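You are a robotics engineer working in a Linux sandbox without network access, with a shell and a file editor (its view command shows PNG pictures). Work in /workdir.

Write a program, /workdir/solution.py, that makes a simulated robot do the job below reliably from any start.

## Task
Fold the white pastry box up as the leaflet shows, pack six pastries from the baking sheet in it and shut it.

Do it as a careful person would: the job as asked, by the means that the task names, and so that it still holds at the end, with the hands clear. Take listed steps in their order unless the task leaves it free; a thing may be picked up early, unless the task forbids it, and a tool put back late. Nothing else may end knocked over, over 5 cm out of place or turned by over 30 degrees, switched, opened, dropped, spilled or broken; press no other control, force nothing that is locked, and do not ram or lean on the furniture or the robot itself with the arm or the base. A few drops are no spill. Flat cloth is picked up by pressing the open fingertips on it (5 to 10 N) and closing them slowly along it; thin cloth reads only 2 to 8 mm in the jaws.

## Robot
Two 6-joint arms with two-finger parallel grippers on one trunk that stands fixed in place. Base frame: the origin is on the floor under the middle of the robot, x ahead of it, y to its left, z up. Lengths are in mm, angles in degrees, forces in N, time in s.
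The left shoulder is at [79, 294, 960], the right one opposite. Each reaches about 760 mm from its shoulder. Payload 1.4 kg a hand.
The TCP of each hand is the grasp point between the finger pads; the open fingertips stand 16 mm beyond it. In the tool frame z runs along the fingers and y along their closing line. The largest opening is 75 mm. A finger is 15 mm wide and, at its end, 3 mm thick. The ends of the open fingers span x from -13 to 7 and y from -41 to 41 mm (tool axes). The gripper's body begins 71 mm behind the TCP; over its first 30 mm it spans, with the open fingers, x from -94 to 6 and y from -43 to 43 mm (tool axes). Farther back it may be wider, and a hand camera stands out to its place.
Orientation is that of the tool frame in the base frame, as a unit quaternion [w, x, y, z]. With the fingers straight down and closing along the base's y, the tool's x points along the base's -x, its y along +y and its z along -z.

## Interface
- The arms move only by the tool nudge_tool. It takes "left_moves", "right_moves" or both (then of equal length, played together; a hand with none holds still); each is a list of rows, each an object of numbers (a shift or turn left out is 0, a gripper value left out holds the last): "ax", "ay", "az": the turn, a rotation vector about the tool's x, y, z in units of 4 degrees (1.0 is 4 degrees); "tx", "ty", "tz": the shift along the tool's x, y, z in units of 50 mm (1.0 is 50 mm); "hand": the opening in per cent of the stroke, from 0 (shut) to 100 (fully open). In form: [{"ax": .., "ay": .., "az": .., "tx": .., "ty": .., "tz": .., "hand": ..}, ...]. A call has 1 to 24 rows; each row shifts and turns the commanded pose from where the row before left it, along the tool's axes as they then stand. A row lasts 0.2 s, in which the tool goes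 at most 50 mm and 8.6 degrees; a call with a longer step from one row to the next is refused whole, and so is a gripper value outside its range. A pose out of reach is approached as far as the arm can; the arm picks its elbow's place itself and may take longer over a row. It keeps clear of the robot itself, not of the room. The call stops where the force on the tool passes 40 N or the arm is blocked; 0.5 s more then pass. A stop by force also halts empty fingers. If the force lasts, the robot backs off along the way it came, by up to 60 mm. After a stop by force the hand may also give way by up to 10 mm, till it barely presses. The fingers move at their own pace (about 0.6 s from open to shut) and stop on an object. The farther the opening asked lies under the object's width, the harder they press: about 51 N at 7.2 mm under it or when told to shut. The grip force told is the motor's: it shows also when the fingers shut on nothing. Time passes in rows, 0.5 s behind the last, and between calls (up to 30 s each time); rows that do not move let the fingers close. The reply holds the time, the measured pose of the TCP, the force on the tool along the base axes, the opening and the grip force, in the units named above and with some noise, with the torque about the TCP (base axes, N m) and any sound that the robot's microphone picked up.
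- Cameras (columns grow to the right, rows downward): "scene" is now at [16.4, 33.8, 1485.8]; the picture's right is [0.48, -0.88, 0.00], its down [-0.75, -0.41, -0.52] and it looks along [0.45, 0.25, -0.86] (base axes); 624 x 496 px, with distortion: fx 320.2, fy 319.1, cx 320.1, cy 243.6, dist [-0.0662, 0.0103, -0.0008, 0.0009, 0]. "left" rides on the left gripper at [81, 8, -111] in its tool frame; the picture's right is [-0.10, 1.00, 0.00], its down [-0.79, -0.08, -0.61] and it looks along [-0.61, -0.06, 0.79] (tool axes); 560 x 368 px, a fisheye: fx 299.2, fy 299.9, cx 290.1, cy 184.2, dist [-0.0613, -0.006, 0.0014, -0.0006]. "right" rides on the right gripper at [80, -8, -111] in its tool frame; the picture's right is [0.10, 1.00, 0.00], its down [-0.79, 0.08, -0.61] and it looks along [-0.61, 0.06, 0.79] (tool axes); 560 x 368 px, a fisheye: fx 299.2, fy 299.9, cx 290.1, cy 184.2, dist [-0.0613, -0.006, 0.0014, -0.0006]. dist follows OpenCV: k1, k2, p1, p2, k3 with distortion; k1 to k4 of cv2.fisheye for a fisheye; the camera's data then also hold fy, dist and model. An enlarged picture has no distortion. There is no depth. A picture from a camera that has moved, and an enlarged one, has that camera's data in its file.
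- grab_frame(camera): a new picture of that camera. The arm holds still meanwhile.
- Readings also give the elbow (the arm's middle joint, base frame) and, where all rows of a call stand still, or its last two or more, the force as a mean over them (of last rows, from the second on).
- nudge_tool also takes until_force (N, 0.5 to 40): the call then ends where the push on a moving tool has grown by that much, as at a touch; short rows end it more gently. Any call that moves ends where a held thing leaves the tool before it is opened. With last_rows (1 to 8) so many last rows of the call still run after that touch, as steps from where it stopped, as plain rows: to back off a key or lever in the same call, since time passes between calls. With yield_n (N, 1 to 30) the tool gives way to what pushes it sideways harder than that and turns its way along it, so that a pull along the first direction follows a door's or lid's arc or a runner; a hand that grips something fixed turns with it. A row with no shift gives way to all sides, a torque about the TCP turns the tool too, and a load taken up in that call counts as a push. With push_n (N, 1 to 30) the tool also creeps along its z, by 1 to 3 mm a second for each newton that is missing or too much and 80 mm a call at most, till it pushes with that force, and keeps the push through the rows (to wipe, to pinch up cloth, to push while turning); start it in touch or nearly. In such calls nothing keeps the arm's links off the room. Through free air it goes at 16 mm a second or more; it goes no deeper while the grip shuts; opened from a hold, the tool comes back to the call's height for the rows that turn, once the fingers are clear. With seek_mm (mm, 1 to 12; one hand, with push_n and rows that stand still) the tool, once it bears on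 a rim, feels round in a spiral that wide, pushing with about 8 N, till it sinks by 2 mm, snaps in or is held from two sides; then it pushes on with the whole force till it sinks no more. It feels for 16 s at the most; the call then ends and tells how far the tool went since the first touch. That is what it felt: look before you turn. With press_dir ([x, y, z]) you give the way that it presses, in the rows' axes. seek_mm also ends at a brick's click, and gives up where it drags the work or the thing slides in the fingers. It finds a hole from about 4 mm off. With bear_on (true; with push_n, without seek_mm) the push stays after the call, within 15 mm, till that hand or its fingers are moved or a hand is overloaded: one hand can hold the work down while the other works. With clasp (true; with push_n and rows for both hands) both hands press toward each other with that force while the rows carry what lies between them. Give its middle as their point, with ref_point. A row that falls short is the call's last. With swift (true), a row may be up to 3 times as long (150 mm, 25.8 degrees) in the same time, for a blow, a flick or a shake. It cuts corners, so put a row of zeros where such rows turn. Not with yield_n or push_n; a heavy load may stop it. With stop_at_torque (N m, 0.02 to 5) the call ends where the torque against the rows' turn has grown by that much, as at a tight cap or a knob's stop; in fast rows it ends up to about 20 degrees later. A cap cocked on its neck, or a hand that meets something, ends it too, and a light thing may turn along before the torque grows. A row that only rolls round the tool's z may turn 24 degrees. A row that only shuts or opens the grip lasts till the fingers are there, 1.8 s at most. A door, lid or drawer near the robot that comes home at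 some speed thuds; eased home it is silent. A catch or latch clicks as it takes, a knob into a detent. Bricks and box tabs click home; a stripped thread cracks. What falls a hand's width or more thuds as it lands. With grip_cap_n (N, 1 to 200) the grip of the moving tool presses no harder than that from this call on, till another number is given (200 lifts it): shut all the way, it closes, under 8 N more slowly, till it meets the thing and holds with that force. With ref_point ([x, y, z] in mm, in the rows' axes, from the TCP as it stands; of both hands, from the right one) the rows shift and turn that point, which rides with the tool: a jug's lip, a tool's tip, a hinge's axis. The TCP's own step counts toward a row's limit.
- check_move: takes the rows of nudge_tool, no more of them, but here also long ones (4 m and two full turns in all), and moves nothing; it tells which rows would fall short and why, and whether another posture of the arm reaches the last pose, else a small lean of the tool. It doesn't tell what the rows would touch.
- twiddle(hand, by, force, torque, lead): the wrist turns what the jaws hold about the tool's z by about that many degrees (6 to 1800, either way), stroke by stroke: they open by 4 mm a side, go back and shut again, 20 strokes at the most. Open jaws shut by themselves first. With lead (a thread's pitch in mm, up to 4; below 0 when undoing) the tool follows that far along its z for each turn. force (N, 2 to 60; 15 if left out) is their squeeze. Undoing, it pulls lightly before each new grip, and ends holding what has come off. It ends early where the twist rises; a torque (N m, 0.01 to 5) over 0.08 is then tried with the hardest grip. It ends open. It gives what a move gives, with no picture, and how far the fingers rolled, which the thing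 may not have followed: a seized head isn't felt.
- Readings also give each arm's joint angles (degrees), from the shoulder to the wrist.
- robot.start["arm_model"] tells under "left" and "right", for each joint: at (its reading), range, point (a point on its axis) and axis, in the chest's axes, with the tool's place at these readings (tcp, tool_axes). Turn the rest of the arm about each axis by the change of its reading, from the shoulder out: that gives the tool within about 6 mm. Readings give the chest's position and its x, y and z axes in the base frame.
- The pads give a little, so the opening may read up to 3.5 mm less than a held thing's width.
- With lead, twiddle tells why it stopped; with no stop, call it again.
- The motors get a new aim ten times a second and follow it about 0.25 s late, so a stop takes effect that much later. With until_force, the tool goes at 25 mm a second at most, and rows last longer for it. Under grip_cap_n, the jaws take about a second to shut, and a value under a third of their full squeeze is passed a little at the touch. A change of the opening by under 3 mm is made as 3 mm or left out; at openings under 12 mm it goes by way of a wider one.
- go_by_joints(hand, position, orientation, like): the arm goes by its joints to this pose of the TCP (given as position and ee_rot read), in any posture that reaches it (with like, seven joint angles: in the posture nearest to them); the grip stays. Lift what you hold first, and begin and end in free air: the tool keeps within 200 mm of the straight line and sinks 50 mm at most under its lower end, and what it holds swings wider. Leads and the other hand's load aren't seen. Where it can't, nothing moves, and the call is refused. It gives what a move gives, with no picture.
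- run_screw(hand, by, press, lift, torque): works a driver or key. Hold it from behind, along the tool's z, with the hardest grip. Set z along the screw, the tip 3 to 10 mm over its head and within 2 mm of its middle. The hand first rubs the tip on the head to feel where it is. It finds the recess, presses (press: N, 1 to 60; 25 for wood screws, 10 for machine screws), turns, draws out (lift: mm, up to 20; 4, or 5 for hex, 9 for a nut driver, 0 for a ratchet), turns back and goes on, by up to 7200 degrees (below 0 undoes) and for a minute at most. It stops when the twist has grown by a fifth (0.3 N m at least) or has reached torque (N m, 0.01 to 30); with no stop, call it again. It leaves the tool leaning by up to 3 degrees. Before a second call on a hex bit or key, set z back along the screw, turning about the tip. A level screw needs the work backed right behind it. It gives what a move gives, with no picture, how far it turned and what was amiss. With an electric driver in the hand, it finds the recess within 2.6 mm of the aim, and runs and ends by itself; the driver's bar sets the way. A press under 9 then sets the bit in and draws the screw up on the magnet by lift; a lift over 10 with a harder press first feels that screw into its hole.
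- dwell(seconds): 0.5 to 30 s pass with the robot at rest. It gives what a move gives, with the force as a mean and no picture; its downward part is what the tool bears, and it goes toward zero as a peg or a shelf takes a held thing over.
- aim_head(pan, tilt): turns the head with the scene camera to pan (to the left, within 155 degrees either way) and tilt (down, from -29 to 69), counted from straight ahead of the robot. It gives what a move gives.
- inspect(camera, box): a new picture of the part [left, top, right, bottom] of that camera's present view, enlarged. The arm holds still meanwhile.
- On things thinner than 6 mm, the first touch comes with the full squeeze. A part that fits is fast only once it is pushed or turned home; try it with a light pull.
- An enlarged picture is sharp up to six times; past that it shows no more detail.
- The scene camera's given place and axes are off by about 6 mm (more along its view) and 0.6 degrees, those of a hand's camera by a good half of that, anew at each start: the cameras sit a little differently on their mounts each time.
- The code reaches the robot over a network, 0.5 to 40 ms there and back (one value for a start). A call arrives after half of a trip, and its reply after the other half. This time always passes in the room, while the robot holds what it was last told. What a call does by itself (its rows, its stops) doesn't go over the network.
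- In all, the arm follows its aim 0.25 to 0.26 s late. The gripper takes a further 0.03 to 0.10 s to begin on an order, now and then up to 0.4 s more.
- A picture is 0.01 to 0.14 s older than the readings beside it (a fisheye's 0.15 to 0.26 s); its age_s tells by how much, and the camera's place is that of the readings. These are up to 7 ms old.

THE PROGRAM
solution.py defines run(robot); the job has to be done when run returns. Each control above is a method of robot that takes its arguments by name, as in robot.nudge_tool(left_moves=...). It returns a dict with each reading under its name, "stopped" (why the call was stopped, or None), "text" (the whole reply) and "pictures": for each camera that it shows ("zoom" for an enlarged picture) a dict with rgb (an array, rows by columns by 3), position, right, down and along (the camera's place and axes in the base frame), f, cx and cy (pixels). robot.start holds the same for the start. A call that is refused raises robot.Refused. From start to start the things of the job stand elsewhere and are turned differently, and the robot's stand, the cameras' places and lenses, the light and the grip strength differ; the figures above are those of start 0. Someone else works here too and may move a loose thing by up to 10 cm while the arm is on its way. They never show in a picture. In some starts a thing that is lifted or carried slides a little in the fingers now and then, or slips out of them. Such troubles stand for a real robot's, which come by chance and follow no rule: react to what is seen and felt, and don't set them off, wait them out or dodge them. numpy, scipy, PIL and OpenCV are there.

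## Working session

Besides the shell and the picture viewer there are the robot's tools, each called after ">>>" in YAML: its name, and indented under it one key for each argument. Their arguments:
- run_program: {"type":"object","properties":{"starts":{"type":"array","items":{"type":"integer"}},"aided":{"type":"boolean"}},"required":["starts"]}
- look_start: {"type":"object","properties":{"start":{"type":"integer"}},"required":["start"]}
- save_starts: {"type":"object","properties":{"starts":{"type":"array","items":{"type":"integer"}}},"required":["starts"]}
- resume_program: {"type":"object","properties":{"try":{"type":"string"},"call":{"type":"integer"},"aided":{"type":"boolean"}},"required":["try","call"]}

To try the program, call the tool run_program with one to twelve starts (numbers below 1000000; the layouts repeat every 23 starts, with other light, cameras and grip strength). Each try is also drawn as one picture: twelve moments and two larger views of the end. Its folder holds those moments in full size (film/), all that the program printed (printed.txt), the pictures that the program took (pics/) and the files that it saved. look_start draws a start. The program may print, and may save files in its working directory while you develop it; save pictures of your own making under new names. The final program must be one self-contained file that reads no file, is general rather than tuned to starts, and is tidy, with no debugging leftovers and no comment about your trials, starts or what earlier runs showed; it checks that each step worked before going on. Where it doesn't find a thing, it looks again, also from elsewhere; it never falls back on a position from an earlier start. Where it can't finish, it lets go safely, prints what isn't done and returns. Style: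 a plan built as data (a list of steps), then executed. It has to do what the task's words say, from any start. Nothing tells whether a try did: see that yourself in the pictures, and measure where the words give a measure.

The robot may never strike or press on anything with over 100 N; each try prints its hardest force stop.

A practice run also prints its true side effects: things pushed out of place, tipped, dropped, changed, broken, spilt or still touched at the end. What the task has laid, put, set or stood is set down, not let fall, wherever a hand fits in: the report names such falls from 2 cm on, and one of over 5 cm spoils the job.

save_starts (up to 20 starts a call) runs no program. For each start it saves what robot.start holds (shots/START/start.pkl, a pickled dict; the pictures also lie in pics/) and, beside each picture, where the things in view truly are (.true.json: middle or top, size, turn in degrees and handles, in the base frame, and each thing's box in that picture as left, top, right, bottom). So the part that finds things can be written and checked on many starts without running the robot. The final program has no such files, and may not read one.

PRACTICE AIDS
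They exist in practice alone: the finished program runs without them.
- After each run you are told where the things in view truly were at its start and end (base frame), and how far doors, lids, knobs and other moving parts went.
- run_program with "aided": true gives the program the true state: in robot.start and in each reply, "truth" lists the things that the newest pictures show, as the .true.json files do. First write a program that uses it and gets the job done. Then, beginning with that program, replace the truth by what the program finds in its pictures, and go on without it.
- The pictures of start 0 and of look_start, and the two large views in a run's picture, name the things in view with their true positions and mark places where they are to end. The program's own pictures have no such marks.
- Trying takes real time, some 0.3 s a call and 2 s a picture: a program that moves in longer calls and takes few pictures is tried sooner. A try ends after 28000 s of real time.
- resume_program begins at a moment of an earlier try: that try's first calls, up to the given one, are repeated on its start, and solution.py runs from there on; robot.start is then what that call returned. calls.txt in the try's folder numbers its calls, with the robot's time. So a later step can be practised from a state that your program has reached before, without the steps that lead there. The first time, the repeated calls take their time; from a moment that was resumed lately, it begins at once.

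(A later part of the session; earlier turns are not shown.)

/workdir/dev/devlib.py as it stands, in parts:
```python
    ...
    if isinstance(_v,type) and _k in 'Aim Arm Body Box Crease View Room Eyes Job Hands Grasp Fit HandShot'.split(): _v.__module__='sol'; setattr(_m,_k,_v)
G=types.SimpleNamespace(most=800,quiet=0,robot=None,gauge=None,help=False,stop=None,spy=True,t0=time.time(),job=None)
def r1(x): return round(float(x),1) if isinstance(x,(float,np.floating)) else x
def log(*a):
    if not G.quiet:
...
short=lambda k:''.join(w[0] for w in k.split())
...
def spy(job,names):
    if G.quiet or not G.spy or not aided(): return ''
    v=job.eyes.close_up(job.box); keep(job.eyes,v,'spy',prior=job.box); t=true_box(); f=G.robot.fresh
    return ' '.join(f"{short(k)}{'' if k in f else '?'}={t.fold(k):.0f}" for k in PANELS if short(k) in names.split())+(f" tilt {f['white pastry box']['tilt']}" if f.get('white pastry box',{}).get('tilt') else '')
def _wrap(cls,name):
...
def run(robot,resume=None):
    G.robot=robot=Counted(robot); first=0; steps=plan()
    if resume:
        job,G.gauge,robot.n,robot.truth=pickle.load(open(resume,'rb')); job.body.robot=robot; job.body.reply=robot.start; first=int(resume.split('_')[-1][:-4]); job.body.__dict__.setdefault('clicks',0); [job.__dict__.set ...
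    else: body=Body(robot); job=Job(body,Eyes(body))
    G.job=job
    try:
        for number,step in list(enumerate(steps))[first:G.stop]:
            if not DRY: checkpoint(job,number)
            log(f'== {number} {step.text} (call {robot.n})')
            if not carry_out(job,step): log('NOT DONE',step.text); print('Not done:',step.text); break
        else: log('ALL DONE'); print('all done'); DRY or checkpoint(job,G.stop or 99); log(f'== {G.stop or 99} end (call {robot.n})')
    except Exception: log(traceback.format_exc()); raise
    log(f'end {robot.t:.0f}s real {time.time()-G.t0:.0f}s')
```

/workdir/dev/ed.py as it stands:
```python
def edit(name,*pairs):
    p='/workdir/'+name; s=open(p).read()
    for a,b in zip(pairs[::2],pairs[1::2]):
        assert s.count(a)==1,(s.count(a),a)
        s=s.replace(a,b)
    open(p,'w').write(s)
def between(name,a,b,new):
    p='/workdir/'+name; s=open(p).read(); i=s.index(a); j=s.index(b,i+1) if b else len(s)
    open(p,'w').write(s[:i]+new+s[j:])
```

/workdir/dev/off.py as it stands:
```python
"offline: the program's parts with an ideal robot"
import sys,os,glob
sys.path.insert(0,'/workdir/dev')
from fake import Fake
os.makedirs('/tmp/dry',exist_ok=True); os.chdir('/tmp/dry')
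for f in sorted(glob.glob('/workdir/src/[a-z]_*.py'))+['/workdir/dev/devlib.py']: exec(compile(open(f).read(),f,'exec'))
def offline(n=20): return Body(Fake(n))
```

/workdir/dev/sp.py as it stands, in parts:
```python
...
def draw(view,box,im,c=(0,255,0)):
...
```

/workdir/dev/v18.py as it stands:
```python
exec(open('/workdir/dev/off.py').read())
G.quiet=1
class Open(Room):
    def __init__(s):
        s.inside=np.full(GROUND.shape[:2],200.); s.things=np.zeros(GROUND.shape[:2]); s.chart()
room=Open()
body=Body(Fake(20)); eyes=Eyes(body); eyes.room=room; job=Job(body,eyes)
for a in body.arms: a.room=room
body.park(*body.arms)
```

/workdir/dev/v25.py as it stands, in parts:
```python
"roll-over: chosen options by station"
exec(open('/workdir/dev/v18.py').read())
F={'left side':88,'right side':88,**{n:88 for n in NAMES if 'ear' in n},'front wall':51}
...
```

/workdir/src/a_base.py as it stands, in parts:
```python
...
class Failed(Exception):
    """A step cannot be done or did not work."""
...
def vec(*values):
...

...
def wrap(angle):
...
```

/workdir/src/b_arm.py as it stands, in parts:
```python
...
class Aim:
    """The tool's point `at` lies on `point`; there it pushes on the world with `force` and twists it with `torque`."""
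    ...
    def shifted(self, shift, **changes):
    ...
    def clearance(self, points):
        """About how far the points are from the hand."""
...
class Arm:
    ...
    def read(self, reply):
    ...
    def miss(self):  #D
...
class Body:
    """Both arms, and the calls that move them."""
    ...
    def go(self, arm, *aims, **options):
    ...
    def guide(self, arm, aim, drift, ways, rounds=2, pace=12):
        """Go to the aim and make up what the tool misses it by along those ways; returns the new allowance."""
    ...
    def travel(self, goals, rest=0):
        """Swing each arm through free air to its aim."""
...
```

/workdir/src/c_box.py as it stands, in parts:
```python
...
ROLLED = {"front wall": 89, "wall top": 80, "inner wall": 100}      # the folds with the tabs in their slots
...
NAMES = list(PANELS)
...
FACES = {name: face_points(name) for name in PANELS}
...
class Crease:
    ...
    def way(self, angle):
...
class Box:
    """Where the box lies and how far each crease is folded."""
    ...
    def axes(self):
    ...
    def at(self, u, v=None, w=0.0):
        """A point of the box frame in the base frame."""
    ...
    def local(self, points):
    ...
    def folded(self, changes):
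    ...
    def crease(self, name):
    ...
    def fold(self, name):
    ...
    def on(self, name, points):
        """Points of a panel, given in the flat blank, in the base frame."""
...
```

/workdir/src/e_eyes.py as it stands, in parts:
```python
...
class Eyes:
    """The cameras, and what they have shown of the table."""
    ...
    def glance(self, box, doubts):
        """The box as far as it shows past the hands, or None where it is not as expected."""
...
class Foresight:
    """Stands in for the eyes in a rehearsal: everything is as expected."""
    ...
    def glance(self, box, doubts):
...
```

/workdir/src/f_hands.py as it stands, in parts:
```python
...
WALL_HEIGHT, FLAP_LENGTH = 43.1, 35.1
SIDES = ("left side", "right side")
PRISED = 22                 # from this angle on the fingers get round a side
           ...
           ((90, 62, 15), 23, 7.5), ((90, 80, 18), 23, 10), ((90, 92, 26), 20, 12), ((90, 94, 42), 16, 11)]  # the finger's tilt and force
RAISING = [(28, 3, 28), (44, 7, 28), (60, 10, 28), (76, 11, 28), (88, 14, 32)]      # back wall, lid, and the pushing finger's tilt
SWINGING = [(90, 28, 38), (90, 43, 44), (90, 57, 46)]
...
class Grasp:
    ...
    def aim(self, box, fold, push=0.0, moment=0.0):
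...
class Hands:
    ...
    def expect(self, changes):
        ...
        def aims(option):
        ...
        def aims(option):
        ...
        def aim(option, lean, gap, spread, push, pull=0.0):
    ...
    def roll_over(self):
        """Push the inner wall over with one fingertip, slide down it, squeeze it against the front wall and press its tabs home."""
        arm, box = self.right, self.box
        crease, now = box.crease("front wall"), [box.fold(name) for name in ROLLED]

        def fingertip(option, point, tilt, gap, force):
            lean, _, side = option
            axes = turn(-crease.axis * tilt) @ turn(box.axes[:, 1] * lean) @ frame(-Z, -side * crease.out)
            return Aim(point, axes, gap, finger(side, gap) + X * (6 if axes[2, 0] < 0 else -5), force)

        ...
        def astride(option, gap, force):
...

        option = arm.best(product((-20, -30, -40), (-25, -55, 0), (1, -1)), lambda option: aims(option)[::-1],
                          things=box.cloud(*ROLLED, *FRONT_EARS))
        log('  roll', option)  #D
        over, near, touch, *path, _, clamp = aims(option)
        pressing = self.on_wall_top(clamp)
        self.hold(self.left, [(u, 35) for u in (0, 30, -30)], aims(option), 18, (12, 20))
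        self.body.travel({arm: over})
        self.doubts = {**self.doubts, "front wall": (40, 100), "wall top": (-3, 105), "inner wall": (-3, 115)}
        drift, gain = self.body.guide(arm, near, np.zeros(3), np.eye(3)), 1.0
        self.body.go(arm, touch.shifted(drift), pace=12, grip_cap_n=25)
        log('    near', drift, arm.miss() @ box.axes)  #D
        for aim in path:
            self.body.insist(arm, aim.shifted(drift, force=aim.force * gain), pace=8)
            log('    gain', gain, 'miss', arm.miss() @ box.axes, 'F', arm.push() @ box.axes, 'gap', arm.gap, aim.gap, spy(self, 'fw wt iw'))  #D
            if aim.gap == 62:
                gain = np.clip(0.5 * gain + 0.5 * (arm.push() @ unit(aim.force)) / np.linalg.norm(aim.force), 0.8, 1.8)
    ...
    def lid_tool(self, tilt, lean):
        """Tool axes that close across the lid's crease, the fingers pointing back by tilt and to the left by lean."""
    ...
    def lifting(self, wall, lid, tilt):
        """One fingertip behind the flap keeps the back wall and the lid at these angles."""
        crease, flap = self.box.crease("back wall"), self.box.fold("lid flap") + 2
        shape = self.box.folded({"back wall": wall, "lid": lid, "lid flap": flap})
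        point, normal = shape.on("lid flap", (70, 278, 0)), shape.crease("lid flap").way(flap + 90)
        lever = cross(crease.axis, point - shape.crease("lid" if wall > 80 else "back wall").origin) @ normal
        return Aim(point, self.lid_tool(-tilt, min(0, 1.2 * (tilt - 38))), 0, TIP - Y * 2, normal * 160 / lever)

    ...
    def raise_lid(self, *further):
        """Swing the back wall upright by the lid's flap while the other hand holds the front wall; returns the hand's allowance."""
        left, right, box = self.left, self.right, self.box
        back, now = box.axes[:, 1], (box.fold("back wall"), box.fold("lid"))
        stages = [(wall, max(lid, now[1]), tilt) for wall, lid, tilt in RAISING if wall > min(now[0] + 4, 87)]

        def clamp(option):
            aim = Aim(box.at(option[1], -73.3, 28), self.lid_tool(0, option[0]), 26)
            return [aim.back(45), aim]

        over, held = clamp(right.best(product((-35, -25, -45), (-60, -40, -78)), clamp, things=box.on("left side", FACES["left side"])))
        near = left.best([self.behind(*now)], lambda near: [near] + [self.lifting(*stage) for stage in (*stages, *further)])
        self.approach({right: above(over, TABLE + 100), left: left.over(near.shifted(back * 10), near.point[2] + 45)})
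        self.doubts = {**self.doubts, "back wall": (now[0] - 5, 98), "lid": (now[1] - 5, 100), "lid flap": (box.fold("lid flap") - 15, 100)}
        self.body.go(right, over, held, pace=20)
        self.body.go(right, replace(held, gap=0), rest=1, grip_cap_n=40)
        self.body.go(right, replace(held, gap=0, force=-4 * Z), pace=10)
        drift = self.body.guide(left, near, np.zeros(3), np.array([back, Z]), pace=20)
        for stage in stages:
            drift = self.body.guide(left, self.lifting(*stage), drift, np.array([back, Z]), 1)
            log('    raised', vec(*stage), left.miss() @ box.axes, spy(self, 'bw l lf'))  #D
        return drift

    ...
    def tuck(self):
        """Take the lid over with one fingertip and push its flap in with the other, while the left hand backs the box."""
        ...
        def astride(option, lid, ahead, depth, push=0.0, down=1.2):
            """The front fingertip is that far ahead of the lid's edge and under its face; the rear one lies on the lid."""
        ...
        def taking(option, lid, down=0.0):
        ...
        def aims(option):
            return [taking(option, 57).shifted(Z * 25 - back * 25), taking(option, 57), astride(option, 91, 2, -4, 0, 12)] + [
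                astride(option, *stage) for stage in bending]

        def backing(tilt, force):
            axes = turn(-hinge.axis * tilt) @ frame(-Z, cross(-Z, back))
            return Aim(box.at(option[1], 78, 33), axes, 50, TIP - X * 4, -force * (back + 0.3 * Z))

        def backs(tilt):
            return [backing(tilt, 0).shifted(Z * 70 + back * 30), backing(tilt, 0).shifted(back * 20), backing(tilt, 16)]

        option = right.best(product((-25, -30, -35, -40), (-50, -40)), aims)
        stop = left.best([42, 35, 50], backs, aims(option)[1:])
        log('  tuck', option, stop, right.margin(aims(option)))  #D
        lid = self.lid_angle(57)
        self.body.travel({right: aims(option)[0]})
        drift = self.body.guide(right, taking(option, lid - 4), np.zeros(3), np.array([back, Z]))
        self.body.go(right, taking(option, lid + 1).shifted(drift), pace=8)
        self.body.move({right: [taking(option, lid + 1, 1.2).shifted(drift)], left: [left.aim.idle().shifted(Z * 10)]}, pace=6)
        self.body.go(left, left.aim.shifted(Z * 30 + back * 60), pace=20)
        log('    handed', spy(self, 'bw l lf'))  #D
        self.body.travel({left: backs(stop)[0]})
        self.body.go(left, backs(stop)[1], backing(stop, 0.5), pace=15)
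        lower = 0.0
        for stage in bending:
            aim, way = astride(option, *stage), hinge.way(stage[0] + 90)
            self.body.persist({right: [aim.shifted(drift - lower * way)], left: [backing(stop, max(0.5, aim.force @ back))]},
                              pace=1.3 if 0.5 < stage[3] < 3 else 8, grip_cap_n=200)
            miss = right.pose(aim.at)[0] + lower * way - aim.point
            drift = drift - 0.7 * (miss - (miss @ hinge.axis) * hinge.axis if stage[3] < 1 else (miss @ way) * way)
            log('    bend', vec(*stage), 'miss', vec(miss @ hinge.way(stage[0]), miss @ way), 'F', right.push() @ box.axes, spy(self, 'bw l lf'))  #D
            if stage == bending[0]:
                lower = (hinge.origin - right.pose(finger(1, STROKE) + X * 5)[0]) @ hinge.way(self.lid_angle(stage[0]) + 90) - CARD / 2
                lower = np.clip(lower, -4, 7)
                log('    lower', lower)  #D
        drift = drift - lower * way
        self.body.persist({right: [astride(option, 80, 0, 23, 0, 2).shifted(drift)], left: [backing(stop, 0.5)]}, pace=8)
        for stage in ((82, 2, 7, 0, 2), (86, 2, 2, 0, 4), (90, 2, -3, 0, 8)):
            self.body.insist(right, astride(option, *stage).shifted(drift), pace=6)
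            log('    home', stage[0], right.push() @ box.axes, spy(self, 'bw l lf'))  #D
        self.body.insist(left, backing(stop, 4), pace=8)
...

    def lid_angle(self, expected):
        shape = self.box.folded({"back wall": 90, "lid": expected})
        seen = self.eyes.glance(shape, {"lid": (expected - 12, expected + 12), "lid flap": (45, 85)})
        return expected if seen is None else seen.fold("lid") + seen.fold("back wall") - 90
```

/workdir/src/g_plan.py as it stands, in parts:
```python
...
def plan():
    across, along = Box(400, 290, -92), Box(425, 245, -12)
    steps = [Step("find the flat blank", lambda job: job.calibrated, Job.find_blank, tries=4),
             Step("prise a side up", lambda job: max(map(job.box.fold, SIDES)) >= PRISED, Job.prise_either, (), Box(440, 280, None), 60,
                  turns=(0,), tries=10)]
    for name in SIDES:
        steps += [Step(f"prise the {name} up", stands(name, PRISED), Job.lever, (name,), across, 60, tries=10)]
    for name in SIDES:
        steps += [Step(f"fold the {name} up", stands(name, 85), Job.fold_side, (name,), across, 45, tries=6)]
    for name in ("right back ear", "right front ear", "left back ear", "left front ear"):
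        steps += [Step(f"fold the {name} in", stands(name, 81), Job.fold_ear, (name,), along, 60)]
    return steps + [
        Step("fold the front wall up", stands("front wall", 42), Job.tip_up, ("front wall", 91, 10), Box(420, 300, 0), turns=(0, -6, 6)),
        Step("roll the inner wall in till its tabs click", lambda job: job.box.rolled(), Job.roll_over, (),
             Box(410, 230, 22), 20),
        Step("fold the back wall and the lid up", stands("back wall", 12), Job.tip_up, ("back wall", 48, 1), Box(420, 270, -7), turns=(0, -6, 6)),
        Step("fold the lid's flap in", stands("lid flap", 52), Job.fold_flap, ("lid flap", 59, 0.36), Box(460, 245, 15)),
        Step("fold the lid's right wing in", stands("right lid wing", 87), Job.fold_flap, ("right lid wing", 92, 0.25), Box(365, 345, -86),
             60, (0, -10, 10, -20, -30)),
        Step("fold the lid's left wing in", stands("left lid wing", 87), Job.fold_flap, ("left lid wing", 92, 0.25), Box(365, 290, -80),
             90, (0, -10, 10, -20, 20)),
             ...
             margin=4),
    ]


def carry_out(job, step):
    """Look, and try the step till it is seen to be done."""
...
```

View /tmp/m.png

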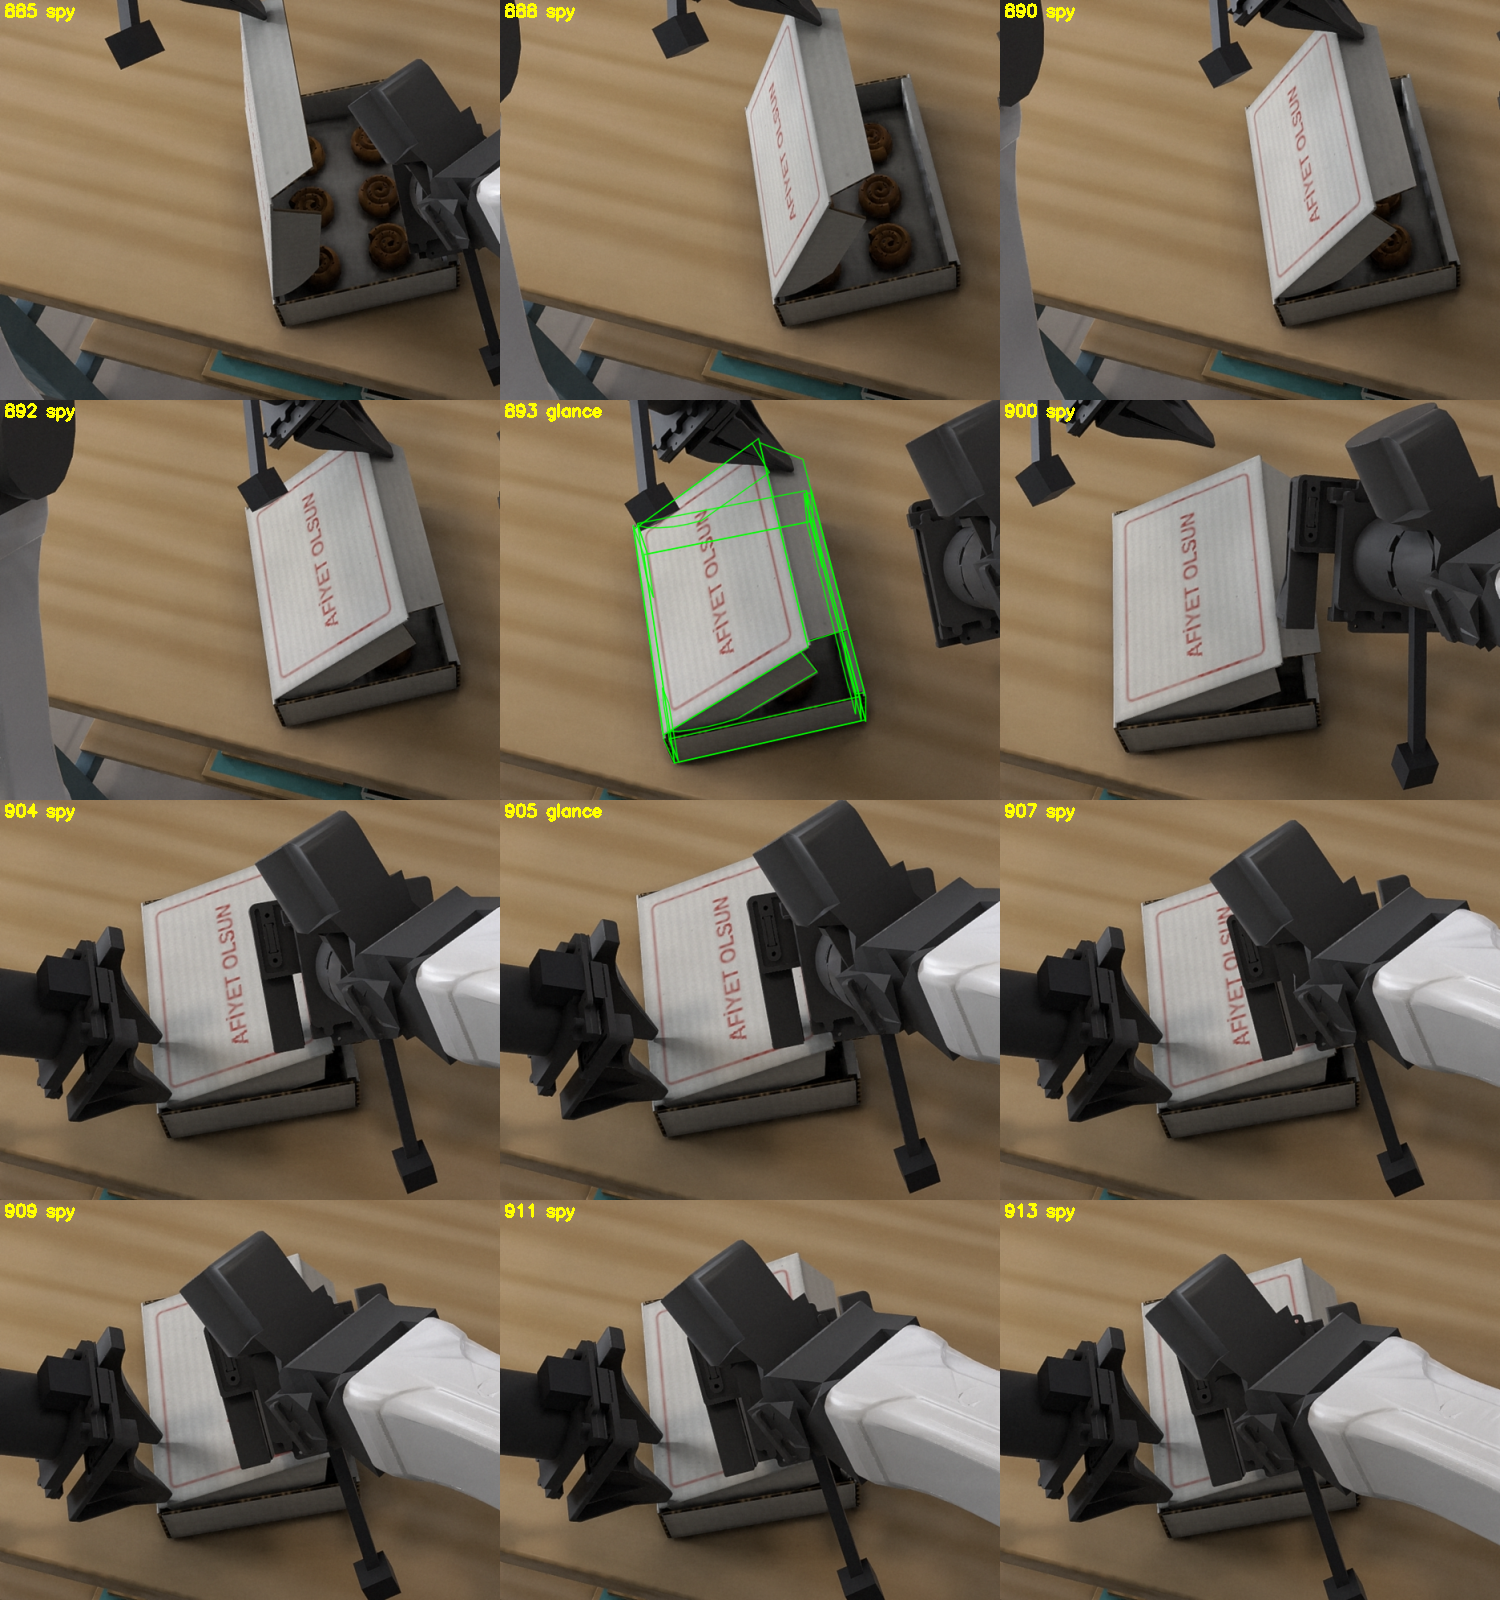

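```bash
cd /workdir; sed -n 893,901p runs/067_start20/calls.txt; cat > dev/v30.py <<'EOF'
"clearance of the take-over"
exec(open('/workdir/dev/v18.py').read())
F={'left side':88,'right side':88,**{n:88 for n in NAMES if 'ear' in n},**ROLLED,'back wall':90,'lid':54.8,'lid flap':65,'left lid wing':92,'right lid wing':92}
job.box=box=Box(427.4,235.8,27.6,F); job.expect({})
class Done(Exception): pass
old=Body.move
def move(s,paths,**k):
    for arm,path in paths.items():
        for a in path:
            a=a if a.gap is not None else replace(a,gap=arm.aim.gap)
            print(arm.name,box.local(a.point),{short(n):r1(a.clearance(box.on(n,FACES[n]))) for n in ('lid','lid flap','front wall','wall top','left side','left lid wing')}, 'z',a.axes[:,2]@box.axes*10,'x',a.axes[:,0]@box.axes*10)
    return old(s,paths,**k)
Body.move=move
job.eyes=Foresight(room); job.lid_angle=lambda e:54.3
a=job.body.right; aim=Aim(box.at(-60,-170,62),job.lid_tool(0,-35),26); job.body.travel({a:aim}); print('---')
def stop(*a,**k): raise Done
Body.persist_=Body.persist
try:
    n=[0]
    def persist(s,paths,**k):
        if len(paths)==2: raise Done
        return Body.persist_(s,paths,**k)
    Body.persist=persist; job.tuck()
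except Done: pass
EOF
python3 dev/v30.py 2>&1 | sed -n '/---/,$p' | cut -c1-220
```

```text
893 1497.4 s inspect
894 1499.2 s nudge_tool
895 1500.3 s nudge_tool
896 1501.1 s nudge_tool
897 1502.0 s nudge_tool
898 1503.2 s nudge_tool
899 1504.5 s nudge_tool
900 1504.6 s inspect
901 1510.0 s nudge_tool
---
right [ -50.2 -125.4   88.6] {'l': 41.7, 'lf': 14.9, 'fw': 36.6, 'wt': 36.3, 'ls': 70.4, 'llw': 40.5} z [ 6.2  1.7 -7.7] x [-7.8  1.5 -6. ]
right [ -50.  -115.   103.2] {'l': 8.4, 'lf': 8.0, 'fw': 49.2, 'wt': 50.2, 'ls': 86.1, 'llw': 48.4} z [ 6.4  3.3 -6.9] x [-7.7  2.8 -5.8]
right [-50.  -84.9  97.4] {'l': 9.3, 'lf': 17.5, 'fw': 37.4, 'wt': 38.1, 'ls': 75.0, 'llw': 32.7} z [ 6.4  2.5 -7.2] x [-7.7  2.1 -6.1]
right [-50.  -89.5  84.9] {'l': 2.6, 'lf': 12.9, 'fw': 30.5, 'wt': 30.6, 'ls': 68.4, 'llw': 29.5} z [ 6.4  3.1 -7. ] x [-7.7  2.6 -5.9]
right [-50.  -89.5  84.9] {'l': 2.6, 'lf': 12.9, 'fw': 30.5, 'wt': 30.6, 'ls': 68.4, 'llw': 29.5} z [ 6.4  3.1 -7. ] x [-7.7  2.6 -5.9]
left [  9.9 315.5 210. ] {'l': 183.7, 'lf': 295.2, 'fw': 329.5, 'wt': 324.6, 'ls': 185.7, 'llw': 191.2} z [ 2.6  0.3 -9.7] x [-9.6 -1.2 -2.6]
left [  9.9 375.5 240. ] {'l': 238.2, 'lf': 354.7, 'fw': 389.0, 'wt': 384.1, 'ls': 240.2, 'llw': 245.7} z [ 2.6  0.3 -9.7] x [-9.6 -1.2 -2.6]
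left [ 16.9 343.6 216.6] {'l': 219.9, 'lf': 323.8, 'fw': 351.5, 'wt': 348.6, 'ls': 238.2, 'llw': 233.3} z [ 2.7 -0.8 -9.6] x [-9.6  0.8 -2.7]
left [ 20.1 310.4 194.2] {'l': 182.7, 'lf': 255.5, 'fw': 289.3, 'wt': 290.5, 'ls': 214.1, 'llw': 221.6} z [ 2.6 -2.  -9.4] x [-9.1  2.7 -3.1]
left [ 19.1 276.3 173.1] {'l': 161.7, 'lf': 195.0, 'fw': 236.6, 'wt': 232.3, 'ls': 182.8, 'llw': 189.3} z [ 2.5 -3.1 -9.2] x [-8.2  4.4 -3.7]
left [ 14.  241.8 153.6] {'l': 143.1, 'lf': 148.2, 'fw': 218.9, 'wt': 214.6, 'ls': 152.1, 'llw': 153.4} z [ 2.2 -4.2 -8.8] x [-6.8  5.8 -4.5]
left [  4.4 207.3 136.2] {'l': 125.8, 'lf': 132.2, 'fw': 207.7, 'wt': 203.7, 'ls': 130.5, 'llw': 125.6} z [ 1.8 -5.2 -8.3] x [-5.3  6.6 -5.3]
left [ -9.5 173.4 121.2] {'l': 108.4, 'lf': 118.1, 'fw': 203.3, 'wt': 198.5, 'ls': 112.9, 'llw': 108.9} z [ 1.2 -6.2 -7.8] x [-3.5  7.1 -6.1]
left [-27.7 140.9 109. ] {'l': 86.5, 'lf': 109.4, 'fw': 193.8, 'wt': 188.4, 'ls': 91.8, 'llw': 88.1} z [ 0.6 -7.  -7.1] x [-1.7  7.  -7. ]
left [-50. 108. 103.] {'l': 61.5, 'lf': 98.1, 'fw': 179.7, 'wt': 173.7, 'ls': 67.3, 'llw': 64.4} z [-0.  -7.7 -6.4] x [ 0.   6.4 -7.7]
left [-50.  98.  33.] {'l': 15.1, 'lf': 112.0, 'fw': 127.1, 'wt': 121.0, 'ls': 24.9, 'llw': 19.8} z [-0.  -7.7 -6.4] x [ 0.   6.4 -7.7]
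left [-50.  78.  33.] {'l': 2.4, 'lf': 103.0, 'fw': 111.8, 'wt': 105.7, 'ls': 24.2, 'llw': 19.1} z [-0.  -7.7 -6.4] x [ 0.   6.4 -7.7]
```

```bash
cd /workdir; grep -n -A22 "tuck" runs/058_start20/log.txt | cut -c1-170 | head -50; ls runs | grep 05[5-8]
```

```text
16:  tuck (-50, -40) 50 17.8
17-      miss [0.6 6. ] drift [-0.5 -4.8]
18-      miss [ 0.4 -1.7] drift [-0.8 -3.4]
19-[417 736s]  handed: [422.7 238.1  26.7] tilt 0 iw=99.1 wt=79.8 fw=89.4 rfe?=89.6 rs?=90.0 lfe?=89.5 ls=89.6 bw?=90.0 lbe?=88.2 llw=89.9 l=57.6 lf=53.7 rbe?=90.0 rlw=91
20-   [63. 44. 38. 75.  0.] miss [ 3.1 -0.7] F [ 1.7 -0.4 -2.3] [ 0.  -0.5 -1.1] gap 74.9 [-0.4  0.3  0.1] L [-3.7  0.8 -0.6]
21:[421 745s]  tuck: [424.6 233.   27.9] tilt 0 iw=99.1 wt=79.8 fw=89.4 rfe?=89.6 rs?=90.0 lfe?=89.5 ls?=89.6 bw=90.6 lbe=90.0 llw=89.9 l=61.5 lf=53.7 rbe?=90.0 rlw?=91.4
22-  lower 2.2
23-   [66. 42. 27. 75.  0.] miss [-1.7 -2.8] F [ 1.9 -0.5 -2.9] [-0.  -0.5 -1.1] gap 74.9 [-0.4 -0.1  0.2] L [-3.7  0.8 -0.6]
24:[423 746s]  tuck: [424.6 233.   27.9] tilt 0 iw=99.1 wt=79.8 fw=89.4 rfe?=89.6 rs?=90.0 lfe?=89.5 ls?=89.6 bw=90.6 lbe=90.0 llw=89.9 l=63.2 lf=53.7 rbe?=90.0 rlw?=91.4
25-   [66.  29.  27.  75.   0.4] miss [ 4.  -0.1] F [ 2.2  0.3 -3.2] [-0.  -0.1 -1.3] gap 74.9 [-0.8 -0.1 -0.8] L [-3.7  0.7 -0.6]
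26:[425 747s]  tuck: [424.6 234.   27.8] tilt 0 iw=99.1 wt=79.8 fw?=89.4 rfe?=89.6 rs?=90.0 lfe?=89.5 ls=89.6 bw=90.6 lbe=90.0 llw=89.9 l=65.6 lf=53.6 rbe?=90.0 rlw?=91.4
27-   [66. 19. 27. 75.  1.] miss [0.2 3.1] F [ 2.1  1.1 -3. ] [-0.   0.4 -1.5] gap 74.9 [-1.3  0.4 -0.5] L [-3.8  0.7 -0.6]
28:[427 750s]  tuck: [422.2 237.2  27.2] tilt 0 iw=99.1 wt=79.8 fw?=89.4 rfe?=89.6 rs?=90.0 lfe?=89.5 ls=89.6 bw=90.4 lbe=89.8 llw=89.9 l=69.7 lf=55.0 rbe?=90.0 rlw?=91.4
29-   [66.   9.  27.  75.   2.6] miss [2.8 2.4] F [ 2.4  2.8 -3.7] [ 0.   1.9 -2.2] gap 74.9 [-1.8  0.8 -0.5] L [-5.9  0.8 -2.7]
30:[429 753s]  tuck: [422.5 236.7  26.9] tilt 0 iw=99.1 wt=79.8 fw?=89.4 rfe?=89.6 rs?=90.0 lfe?=89.5 ls=89.6 bw=89.1 lbe=89.5 llw=89.9 l=72.2 lf=64.8 rbe?=90.0 rlw?=91.4
31-   [67.  -7.  27.  75.   7.5] miss [4.6 1.7] F [ 2.3  7.4 -5. ] [-0.   6.4 -4. ] gap 75.0 [-1.3  1.1 -0.9] L [-8.3  2.4 -5.7]
32:[431 754s]  tuck: [423.1 236.9  26.3] tilt 0 iw=99.1 wt=79.8 fw?=89.4 rfe?=89.6 rs?=90.0 lfe?=89.5 ls=89.6 bw=85.2 lbe=89.2 llw=89.9 l=78.4 lf=100.2 rbe?=90.0 rlw?=91.
33-   [73. -6. 25. 75.  8.] miss [ 4.4 -0.6] F [ 2.   8.5 -5.3] [ 0.   7.3 -3.5] gap 75.0 [-2.   0.6 -0.6] L [-9.6  2.7 -6.7]
34:[433 756s]  tuck: [422.8 236.9  26.3] tilt 0 iw=99.1 wt=79.8 fw?=89.4 rfe?=89.6 rs?=90.0 lfe?=89.5 ls=89.6 bw=85.7 lbe=89.2 llw=89.9 l=82.1 lf=100.3 rbe?=90.0 rlw?=91.
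35-   [79. -5. 24. 75.  8.] miss [ 3.1 -0.6] F [ 2.   8.7 -4.7] [-0.   7.6 -2.7] gap 75.0 [-1.5  0.6 -0.5] L [-9.3  2.7 -6.9]
36:[435 757s]  tuck: [423.  236.9  25.8] tilt 0 iw=99.1 wt=79.8 fw?=89.4 rfe?=89.6 rs?=90.0 lfe?=89.5 ls=89.6 bw=86.4 lbe=89.3 llw=89.9 l=87.0 lf=100.4 rbe?=90.0 rlw?=91.
37-[437 758s]  let: [423.  236.9  25.8] tilt 0 iw=99.1 wt=79.8 fw?=89.4 rfe?=89.6 rs?=90.0 lfe?=89.5 ls=89.6 bw=86.4 lbe=89.3 llw=89.9 l=86.5 lf=90.1 rbe?=90.0 rlw?=91.4
38-   (82, 2, 7, 75.0, 0, 2) [-1.7 -5.1  8. ] [ 1.7 -0.1 -3.6] [-1.5, -4.6, 2.7]
39-[439 759s]  home: [423.  236.9  25.8] tilt 0 iw=99.1 wt=79.8 fw?=89.4 rfe?=89.6 rs?=90.0 lfe?=89.5 ls=89.6 bw=86.4 lbe=89.3 llw=89.9 l=86.5 lf=90.0 rbe?=90.0 rlw?=91.4
40-   (86, 2, 2, 75.0, 0, 4) [-3.2 -6.3  1.5] [ 1.  -0.6 -4.2] [-0.5, -2.8, 6.1]
41-[441 760s]  home: [421.8 235.9  26.3] tilt 0 iw=99.1 wt=79.9 fw?=89.4 rfe?=89.6 rs?=90.0 lfe?=89.5 ls=89.6 bw=87.2 lbe=89.3 llw=89.9 l=95.4 lf=84.1 rbe?=90.0 rlw?=91.4
42-   (90, 2, -3, 75.0, 0, 8) [-1.6 -6.   7.5] [ 1.8 -1.3 -8.6] [-1.5, -2.3, 10.4]
43-[443 762s]  home: [421.8 235.9  26.3] tilt 0 iw=99.1 wt=79.9 fw?=89.4 rfe?=89.6 rs?=90.0 lfe?=89.5 ls=89.6 bw=87.2 lbe=89.3 llw=89.9 l=95.4 lf=84.0 rbe?=90.0 rlw?=91.4
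44-[446 773s]  pressed: [421.8 235.9  26.3] tilt 0 iw=99.1 wt=79.9 fw?=89.4 rfe?=89.6 rs?=90.0 lfe?=89.5 ls=89.7 bw=87.2 lbe=89.3 llw=89.9 l=95.4 lf=84.1 rbe?=90.0 rlw?=9
45-[449 776s]  free: [421.8 236.3  26.1] tilt 0 iw=99.1 wt=79.9 fw=89.4 rfe?=89.6 rs?=90.0 lfe?=89.5 ls=89.7 bw?=87.2 lbe=89.3 llw=89.9 l=95.4 lf=84.1 rbe?=90.0 rlw?=91.4
46-[455 784s] shut: [420.9 230.5  27.3] tilt 0 iw?=99.1 wt?=79.9 fw?=89.4 rfe?=89.6 rs=90.0 lfe?=89.5 ls=89.7 bw=87.2 lbe=89.3 llw=89.9 l=95.4 lf?=84.1 rbe=89.4 rlw=91.4
47-[457 814s]  shut: [420.9 230.5  27.3] tilt 0 iw?=99.1 wt?=79.9 fw?=89.4 rfe?=89.6 rs=90.0 lfe?=89.5 ls=89.7 bw=87.2 lbe=89.3 llw=89.9 l=95.4 lf?=84.1 rbe=89.4 rlw=91.4
48-[459 845s]  shut: [420.9 230.5  27.3] tilt 0 iw?=99.1 wt?=79.9 fw?=89.4 rfe?=89.6 rs=90.0 lfe?=89.5 ls=89.7 bw=87.2 lbe=89.3 llw=89.9 l=95.4 lf?=84.1 rbe=89.4 rlw=91.4
055_start20
056_start20
057_start20
058_start20
```

```bash
cd /workdir; python3 - <<'EOF'
exec(open('/workdir/dev/ed.py').read())
edit('src/f_hands.py',
'''        left, right, box = self.left, self.right, self.box
        hinge, back = box.crease("lid"), box.axes[:, 1]
''','''        self.box = self.lid_seen(self.box.fold("lid"))
        left, right, box = self.left, self.right, self.box
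        hinge, back, lid = box.crease("lid"), box.axes[:, 1], box.fold("lid")
''',
'''            return [taking(option, 57).shifted(Z * 25 - back * 25), taking(option, 57), astride(option, 91, 2, -4, 0, 12)] + [
                astride(option, *stage) for stage in bending]
''','''            first = taking(option, lid - 4)
            return [first.shifted(Z * 30 - back * 85), first.shifted(Z * 25), first, astride(option, 91, 2, -4, 0, 12)] + [
                astride(option, *stage) for stage in bending]
''',
'''backs, aims(option)[1:])''','''backs, aims(option)[2:])''',
'''        lid = self.lid_angle(57)
        self.body.travel({right: aims(option)[0]})
        drift = self.body.guide(right, taking(option, lid - 4), np.zeros(3), np.array([back, Z]))
        self.body.go(right, taking(option, lid + 1).shifted(drift), pace=8)
''','''        before, over, first = aims(option)[:3]
        self.body.travel({right: before})
        self.body.go(right, over, pace=20)
        log('    over', right.miss() @ box.axes, spy(self, 'bw l lf'))  #D
        drift = self.body.guide(right, first, np.zeros(3), np.array([back, Z]))
        log('    first', drift @ box.axes, right.miss() @ box.axes, spy(self, 'bw l lf'))  #D
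        self.body.go(right, taking(option, lid + 1).shifted(drift), pace=8)
        log('    touch', right.miss() @ box.axes, spy(self, 'bw l lf'))  #D
''',
'''hinge.way(self.lid_angle(stage[0]) + 90)''','''hinge.way(self.lid_seen(stage[0]).fold("lid") + 90)''')
between('src/f_hands.py','    def lid_angle(self, expected):',None,'''    def lid_seen(self, expected):
        """The box as it shows while a hand holds its lid at about that angle."""
        seen = self.eyes.glance(self.box.folded({"lid": expected}), {"lid": (expected - 12, expected + 12), "lid flap": (45, 85)})
        if seen is None:
            raise Failed("the box has slid away")
        return seen.folded({"back wall": 90, "lid": seen.fold("lid") + seen.fold("back wall") - 90})
''')
edit('dev/devlib.py',"""    return ' '.join(f"{short(k)}{'' if k in f else '?'}""","""    return (f'box {vec(*job.box.local(t.at(0,0))[:2],wrap(t.yaw-job.box.yaw))} ' if 'bw' in names else '')+' '.join(f"{short(k)}{'' if k in f else '?'}""",
"""    G.job=job
""","""    G.job=job
    if G.blind is not None: _f=Eyes.guesses; Eyes.guesses=lambda s,*a:__import__('itertools').islice(_f(s,*a),G.blind)
""","most=800,","most=800,blind=None,tries=None,",
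"""            if not carry_out(job,step)""","""            if G.tries: step.tries=G.tries
            if not carry_out(job,step)""")
EOF
dev/mkr 066_20 18 'G.tries=1'
```

```text
built
== 18 end (call 858)
```

>>> resume_program:
  try: "066_start20"
  call: 858
  aided: true

```text
start 20: the program ran to its end; ended at 1553 s after 81 calls; force stops 0; side effects: none; picture: runs/068_start20/film.png
truly, at the start (base frame, mm): white pastry box middle [400.0, 192.0, 741.0], turned -70.0 degrees; pastry middle [473.0, -276.0, 753.0], turned -50.0 degrees; white pastry box inside top [402.0, 192.0, 743.0], turned -70.0 degrees; pastry middle [435.0, -173.0, 753.0], turned -81.0 degrees; pastry middle [539.0, -135.0, 753.0], turned -74.0 degrees; pastry middle [468.0, -102.0, 753.0], turned 19.0 degrees; pastry middle [402.0, -243.0, 753.0], turned 92.0 degrees; pastry middle [506.0, -205.0, 753.0], turned 41.0 degrees; white pastry box inner wall middle [261.0, 142.0, 741.0], turned to -0.0 degrees (shut 90.0, open 0.0); white pastry box wall top middle [284.0, 150.0, 741.0], turned to -0.0 degrees (shut 90.0, open 0.0); white pastry box front wall middle [307.0, 159.0, 741.0], turned to -0.0 degrees (shut 90.0, open 0.0); white pastry box right front ear middle [347.0, 42.0, 741.0], turned to 0.0 degrees (shut 90.0, open 0.0); white pastry box right side middle [441.0, 76.0, 741.0], turned to 0.0 degrees (shut 90.0, open 0.0); white pastry box left front ear middle [264.0, 274.0, 741.0], turned to -0.0 degrees (shut 90.0, open 0.0); white pastry box left side middle [359.0, 308.0, 741.0], turned to 0.0 degrees (shut 90.0, open 0.0); white pastry box back wall middle [493.0, 225.0, 741.0], turned to -0.0 degrees (shut 90.0, open 0.0)
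truly, at the end (base frame, mm): white pastry box middle [421.0, 245.0, 741.0], turned 28.0 degrees; pastry middle [458.0, 302.0, 752.0], turned 128.0 degrees; white pastry box inside top [420.0, 246.0, 743.0], turned 28.0 degrees; pastry middle [404.0, 275.0, 752.0], turned -15.0 degrees; pastry middle [487.0, 245.0, 752.0], turned 132.0 degrees; white pastry box back wall middle [384.0, 313.0, 763.0], turned to 87.2 degrees (shut 90.0, open 0.0); white pastry box right back ear middle [454.0, 346.0, 763.0], turned to 89.4 degrees (shut 90.0, open 0.0); white pastry box left back ear middle [318.0, 273.0, 763.0], turned to 89.5 degrees (shut 90.0, open 0.0); white pastry box lid middle [418.0, 251.0, 781.0], turned to 95.4 degrees (shut 90.0, open 0.0); white pastry box right lid wing middle [503.0, 294.0, 765.0], turned to 92.9 degrees (shut 90.0, open 0.0); white pastry box left lid wing middle [334.0, 203.0, 765.0], turned to 91.3 degrees (shut 90.0, open 0.0); white pastry box right side middle [511.0, 293.0, 763.0], turned to 89.7 degrees (shut 90.0, open 0.0); white pastry box left side middle [331.0, 197.0, 763.0], turned to 89.7 degrees (shut 90.0, open 0.0); baking sheet middle [471.0, -189.0, 744.0], turned 65.0 degrees; white pastry box wall top middle [456.0, 180.0, 785.0], turned to 80.6 degrees (shut 90.0, open 0.0); white pastry box lid flap middle [452.0, 187.0, 761.0], turned to 84.1 degrees (shut 90.0, open 0.0)
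truly, parts that move: white pastry box inner wall turns from 90 (shut) to 0 (open) degrees: -0 at the start, -0 to 99.7 on the way, 98.4 at the end; white pastry box wall top turns from 90 (shut) to 0 (open) degrees: -0 at the start, -0 to 80.8 on the way, 80.6 at the end; white pastry box front wall turns from 90 (shut) to 0 (open) degrees: -0 at the start, -0 to 89.6 on the way, 89.4 at the end; white pastry box right front ear turns from 90 (shut) to 0 (open) degrees: 0 at the start, 0 to 89.6 on the way, 89.5 at the end; white pastry box right side turns from 90 (shut) to 0 (open) degrees: 0 at the start, 0 to 89.7 on the way, 89.7 at the end; white pastry box left front ear turns from 90 (shut) to 0 (open) degrees: -0 at the start, -0 to 89.6 on the way, 89.5 at the end; white pastry box left side turns from 90 (shut) to 0 (open) degrees: 0 at the start, 0 to 89.7 on the way, 89.7 at the end; white pastry box back wall turns from 90 (shut) to 0 (open) degrees: -0 at the start, -0 to 90.6 on the way, 87.2 at the end
all done
```

```bash
cd /workdir; W=170 dev/lg 068_20 | tail -n +7
```

```text
 raised [44. 7. 28.] [-0.4 -3.1 0.1] box [ 0.3 4. -0.5] bw?=38 l=1 lf=59
 raised [60. 10. 28.] [ 0.4 -0.3 1.6] box [ 0.3 4. -0.5] bw?=38 l=3 lf=59
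 raised [76. 11. 28.] [1.1 1.3 1.3] box [ 0.3 4. -0.5] bw?=38 l=6 lf=63
 raised [88. 14. 32.] [0.5 2.5 1.1] box [ 0.3 4. -0.5] bw?=38 l=9 lf=64
 raised [90. 28. 38.] [ 1. 3.7 -0.4] box [ 0.2 4.2 -0.3] bw?=38 l=26 lf=65
 raised [90. 43. 44.] [-0.1 3.7 -1.7] box [ 0.3 4.1 -0.3] bw?=38 l=40 lf=65
 raised [90. 57. 46.] [-0.4 4.3 -2.8] box [ 0.3 4.1 -0.3] bw?=38 l=54 lf=65
 glance (185, 233) [-1.1 3.1 -0.4 89.6 55.2] true [-1.6 3.9 -0.3 37.9 54.5]
 tuck (-40, -50) 50 18.1
 over [-1.8 1.5 0.7] box [-0.1 0.9 0.1] bw?=38 l=54 lf=65
 first [-0. -1. 0.3] [-4.1 1.2 -0.4] box [ 0.1 0.8 -0.1] bw?=38 l=54 lf=65
 touch [-3.8 3. 0.4] box [ 0. 0.7 -0.2] bw?=38 l=55 lf=64
 handed box [-0.3 0.3 -0. ] bw?=38 l=56 lf=60
 bend [63. 44. 38. 0.] miss [-0.5 -1.1] F [ 0.7 -0.9 -1.7] box [-0.7 -2.1 1.1] bw=91 l=63 lf=60
 glance (120, 150) [ 0.6 -2.8 1.3 89.7 63.7] true [ 0.4 -2.2 1.1 90.6 63.3]
 lower 1.7
 bend [66. 42. 27. 0.] miss [4.2 1.4] F [ 0.3 -0.5 -1.8] box [-0.8 -2.1 1. ] bw=91 l=67 lf=60
 bend [66. 29. 27. 0.4] miss [0.7 0.9] F [ 0.7 -0.1 -1.8] box [-0.7 -2.1 1.1] bw=90 l=68 lf=60
 bend [66. 19. 27. 1.] miss [ 1.1 -1.7] F [ 1.3 0.6 -2.6] box [-0.8 -2.2 1.2] bw=90 l=67 lf=60
 bend [66. 9. 27. 2.6] miss [2.4 1.3] F [ 1. 2.1 -2.9] box [-1.1 -2.1 1.1] bw=89 l=71 lf=68
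 bend [67. -7. 27. 7.5] miss [2.9 1.1] F [ 0.8 6.4 -4.2] box [-0.4 -2.6 0. ] bw=85 l=78 lf=102
 bend [73. -6. 25. 8.] miss [ 2.5 -0.9] F [ 1.3 7.5 -4.4] box [-0.6 -2.3 -0.2] bw=86 l=82 lf=102
 bend [79. -5. 24. 8.] miss [ 1.1 -1.2] F [ 1.3 7.8 -4. ] box [-0.3 -1.7 -0.2] bw=86 l=86 lf=103
 home 82 [ 2.2 -1. -3.8] box [-0.3 -1.7 -0.2] bw=86 l=83 lf=90
 home 86 [ 0.1 -1.1 -3.7] box [-0.3 -1.7 -0.2] bw=88 l=95 lf=85
 home 90 [-0. -2.3 -7.7] box [-0.3 -1.7 -0.2] bw=87 l=95 lf=84
[939 1553s] q231/273 [426.9 237.5 27.1] bw=86 l=95 lf=60 | err [ 0.3 -0.6 -0. ] lf-24 WRONG wt=81 rs=90 ls=90 bw=87 lbe=90 llw=91 rbe=89 l=95 lf=84 rlw=93
ALL DONE
== 99 end (call 939)
end 1553s real 308s
```

```bash
cd /workdir; python3 dev/sp.py 068_20 925 945; ls runs/068_start20/film | head -20
```

```text
00_1453s.png
01_1453s.png
02_1472s.png
03_1472s.png
04_1472s.png
05_1553s.png
06_1553s.png
07_1553s.png
08_1553s.png
09_1553s.png
10_1553s.png
11_1553s.png
```

View /tmp/m.png

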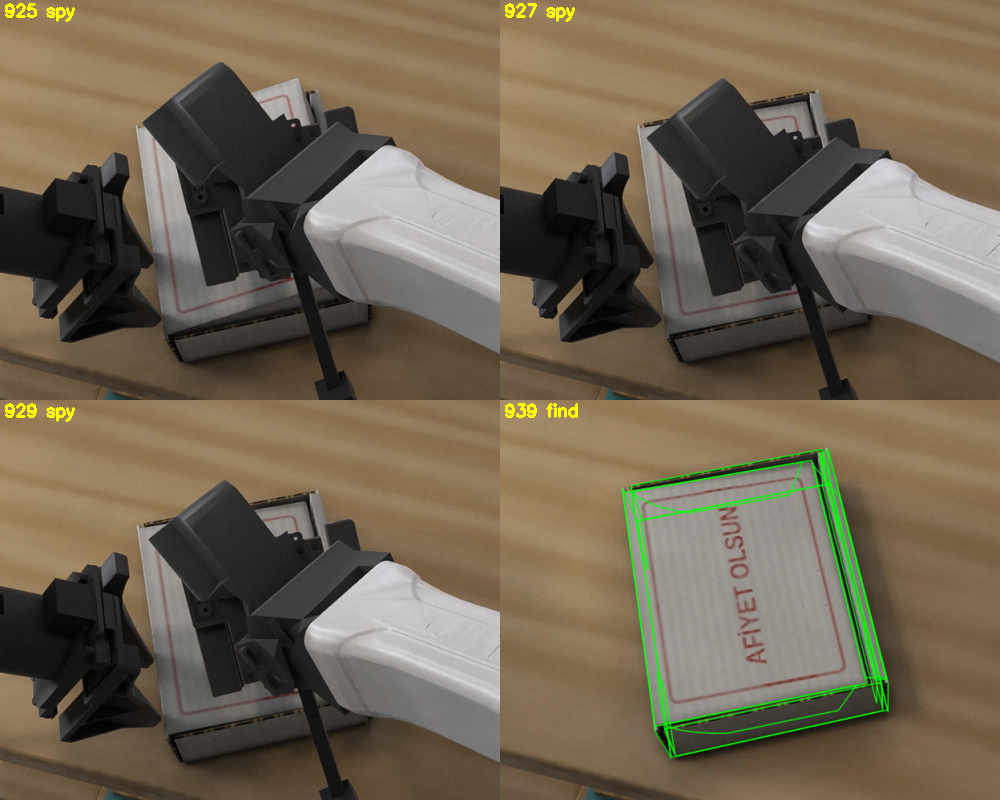

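```bash
cd /workdir; dev/mk 'G.help=False; G.most=1300'; OMP_NUM_THREADS=1 timeout 500 python3 dev/fake.py 3 >/dev/null 2>/tmp/e.txt; tail -3 /tmp/e.txt; grep -c . /tmp/dry3/log.txt; grep "FAILED\|DONE\|!!\|Error" /tmp/dry3/log.txt | cut -c1-150 | head -20
```

```text
built
  File "<string>", line 2185, in carry_out
  File "<string>", line 1428, in look
TypeError: <lambda>() takes 1 positional argument but 2 were given
7
TypeError: <lambda>() takes 1 positional argument but 2 were given
```

```bash
cd /workdir; grep -n "pastries\|glance" dev/fake.py | cut -c1-260
```

```text
89:            j.pastries[:]=[p for p in j.pastries]; return box
92:        Eyes.glance=lambda s,b,d:b; Eyes.pastry_near=lambda s,a,p:p; Eyes.pastries=lambda s:P+[G.job.box.at(p) for p in inside]
101:        print(S,'pastries',len(P)+len(inside),'DONE' if 'ALL DONE' in L else 'NOT',f.calls,'calls',round(f.r['time_s']),'s; cpu',round(time.time()-t),'failed',L.count('FAILED'),'!!',L.count('!!'),'carries',L.count('route'),flush=True)
```

```bash
cd /workdir; sed -i 's/Eyes.pastries=lambda s:/Eyes.pastries=lambda s,b:/' dev/fake.py; export OMP_NUM_THREADS=1; (timeout 550 python3 dev/fake.py 3 17 2>&1 | tail -3) & timeout 550 python3 dev/fake.py 1 11 2>&1 | tail -3; wait; grep "FAILED\|DONE\|!!\|Error" /tmp/dry{1,3,11,17}/log.txt | cut -c1-150 | head -30
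```

```text
    if L: room=f.room=unkeep(next(r for r in records(os.path.dirname(L[-1])) if r['kind']=='find'))[0].room
                             ~~~~^^^^^^^^^^^^^^^^^^^^^^^^^^^^^^^^^^^^^^^^^^^^^^^^^^^^^^^^^^^^^^^^^
StopIteration
3 pastries 6 NOT 29 calls 80 s; cpu 6 failed 9 !! 0 carries 0
all done
17 pastries 6 DONE 527 calls 1094 s; cpu 33 failed 0 !! 1 carries 12
/tmp/dry3/log.txt:FAILED prise a side up there is no place for the box at which the hands can do this
/tmp/dry3/log.txt:FAILED prise a side up there is no place for the box at which the hands can do this
/tmp/dry3/log.txt:FAILED prise a side up there is no place for the box at which the hands can do this
/tmp/dry3/log.txt:FAILED prise a side up there is no place for the box at which the hands can do this
/tmp/dry3/log.txt:FAILED prise a side up there is no place for the box at which the hands can do this
/tmp/dry3/log.txt:FAILED prise a side up there is no place for the box at which the hands can do this
/tmp/dry3/log.txt:FAILED prise a side up there is no place for the box at which the hands can do this
/tmp/dry3/log.txt:FAILED prise a side up there is no place for the box at which the hands can do this
/tmp/dry3/log.txt:FAILED prise a side up there is no place for the box at which the hands can do this
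/tmp/dry3/log.txt:NOT DONE prise a side up
/tmp/dry11/log.txt:  !! call 160: hands 1000000000 table 22 plate 10
/tmp/dry11/log.txt:ALL DONE
/tmp/dry17/log.txt:  !! call 329: hands 1000000000 table -12 plate 95 ('left', 13, 13, array([564., 298., 764.]), array([526., 521., 848.]))
/tmp/dry17/log.txt:ALL DONE
```

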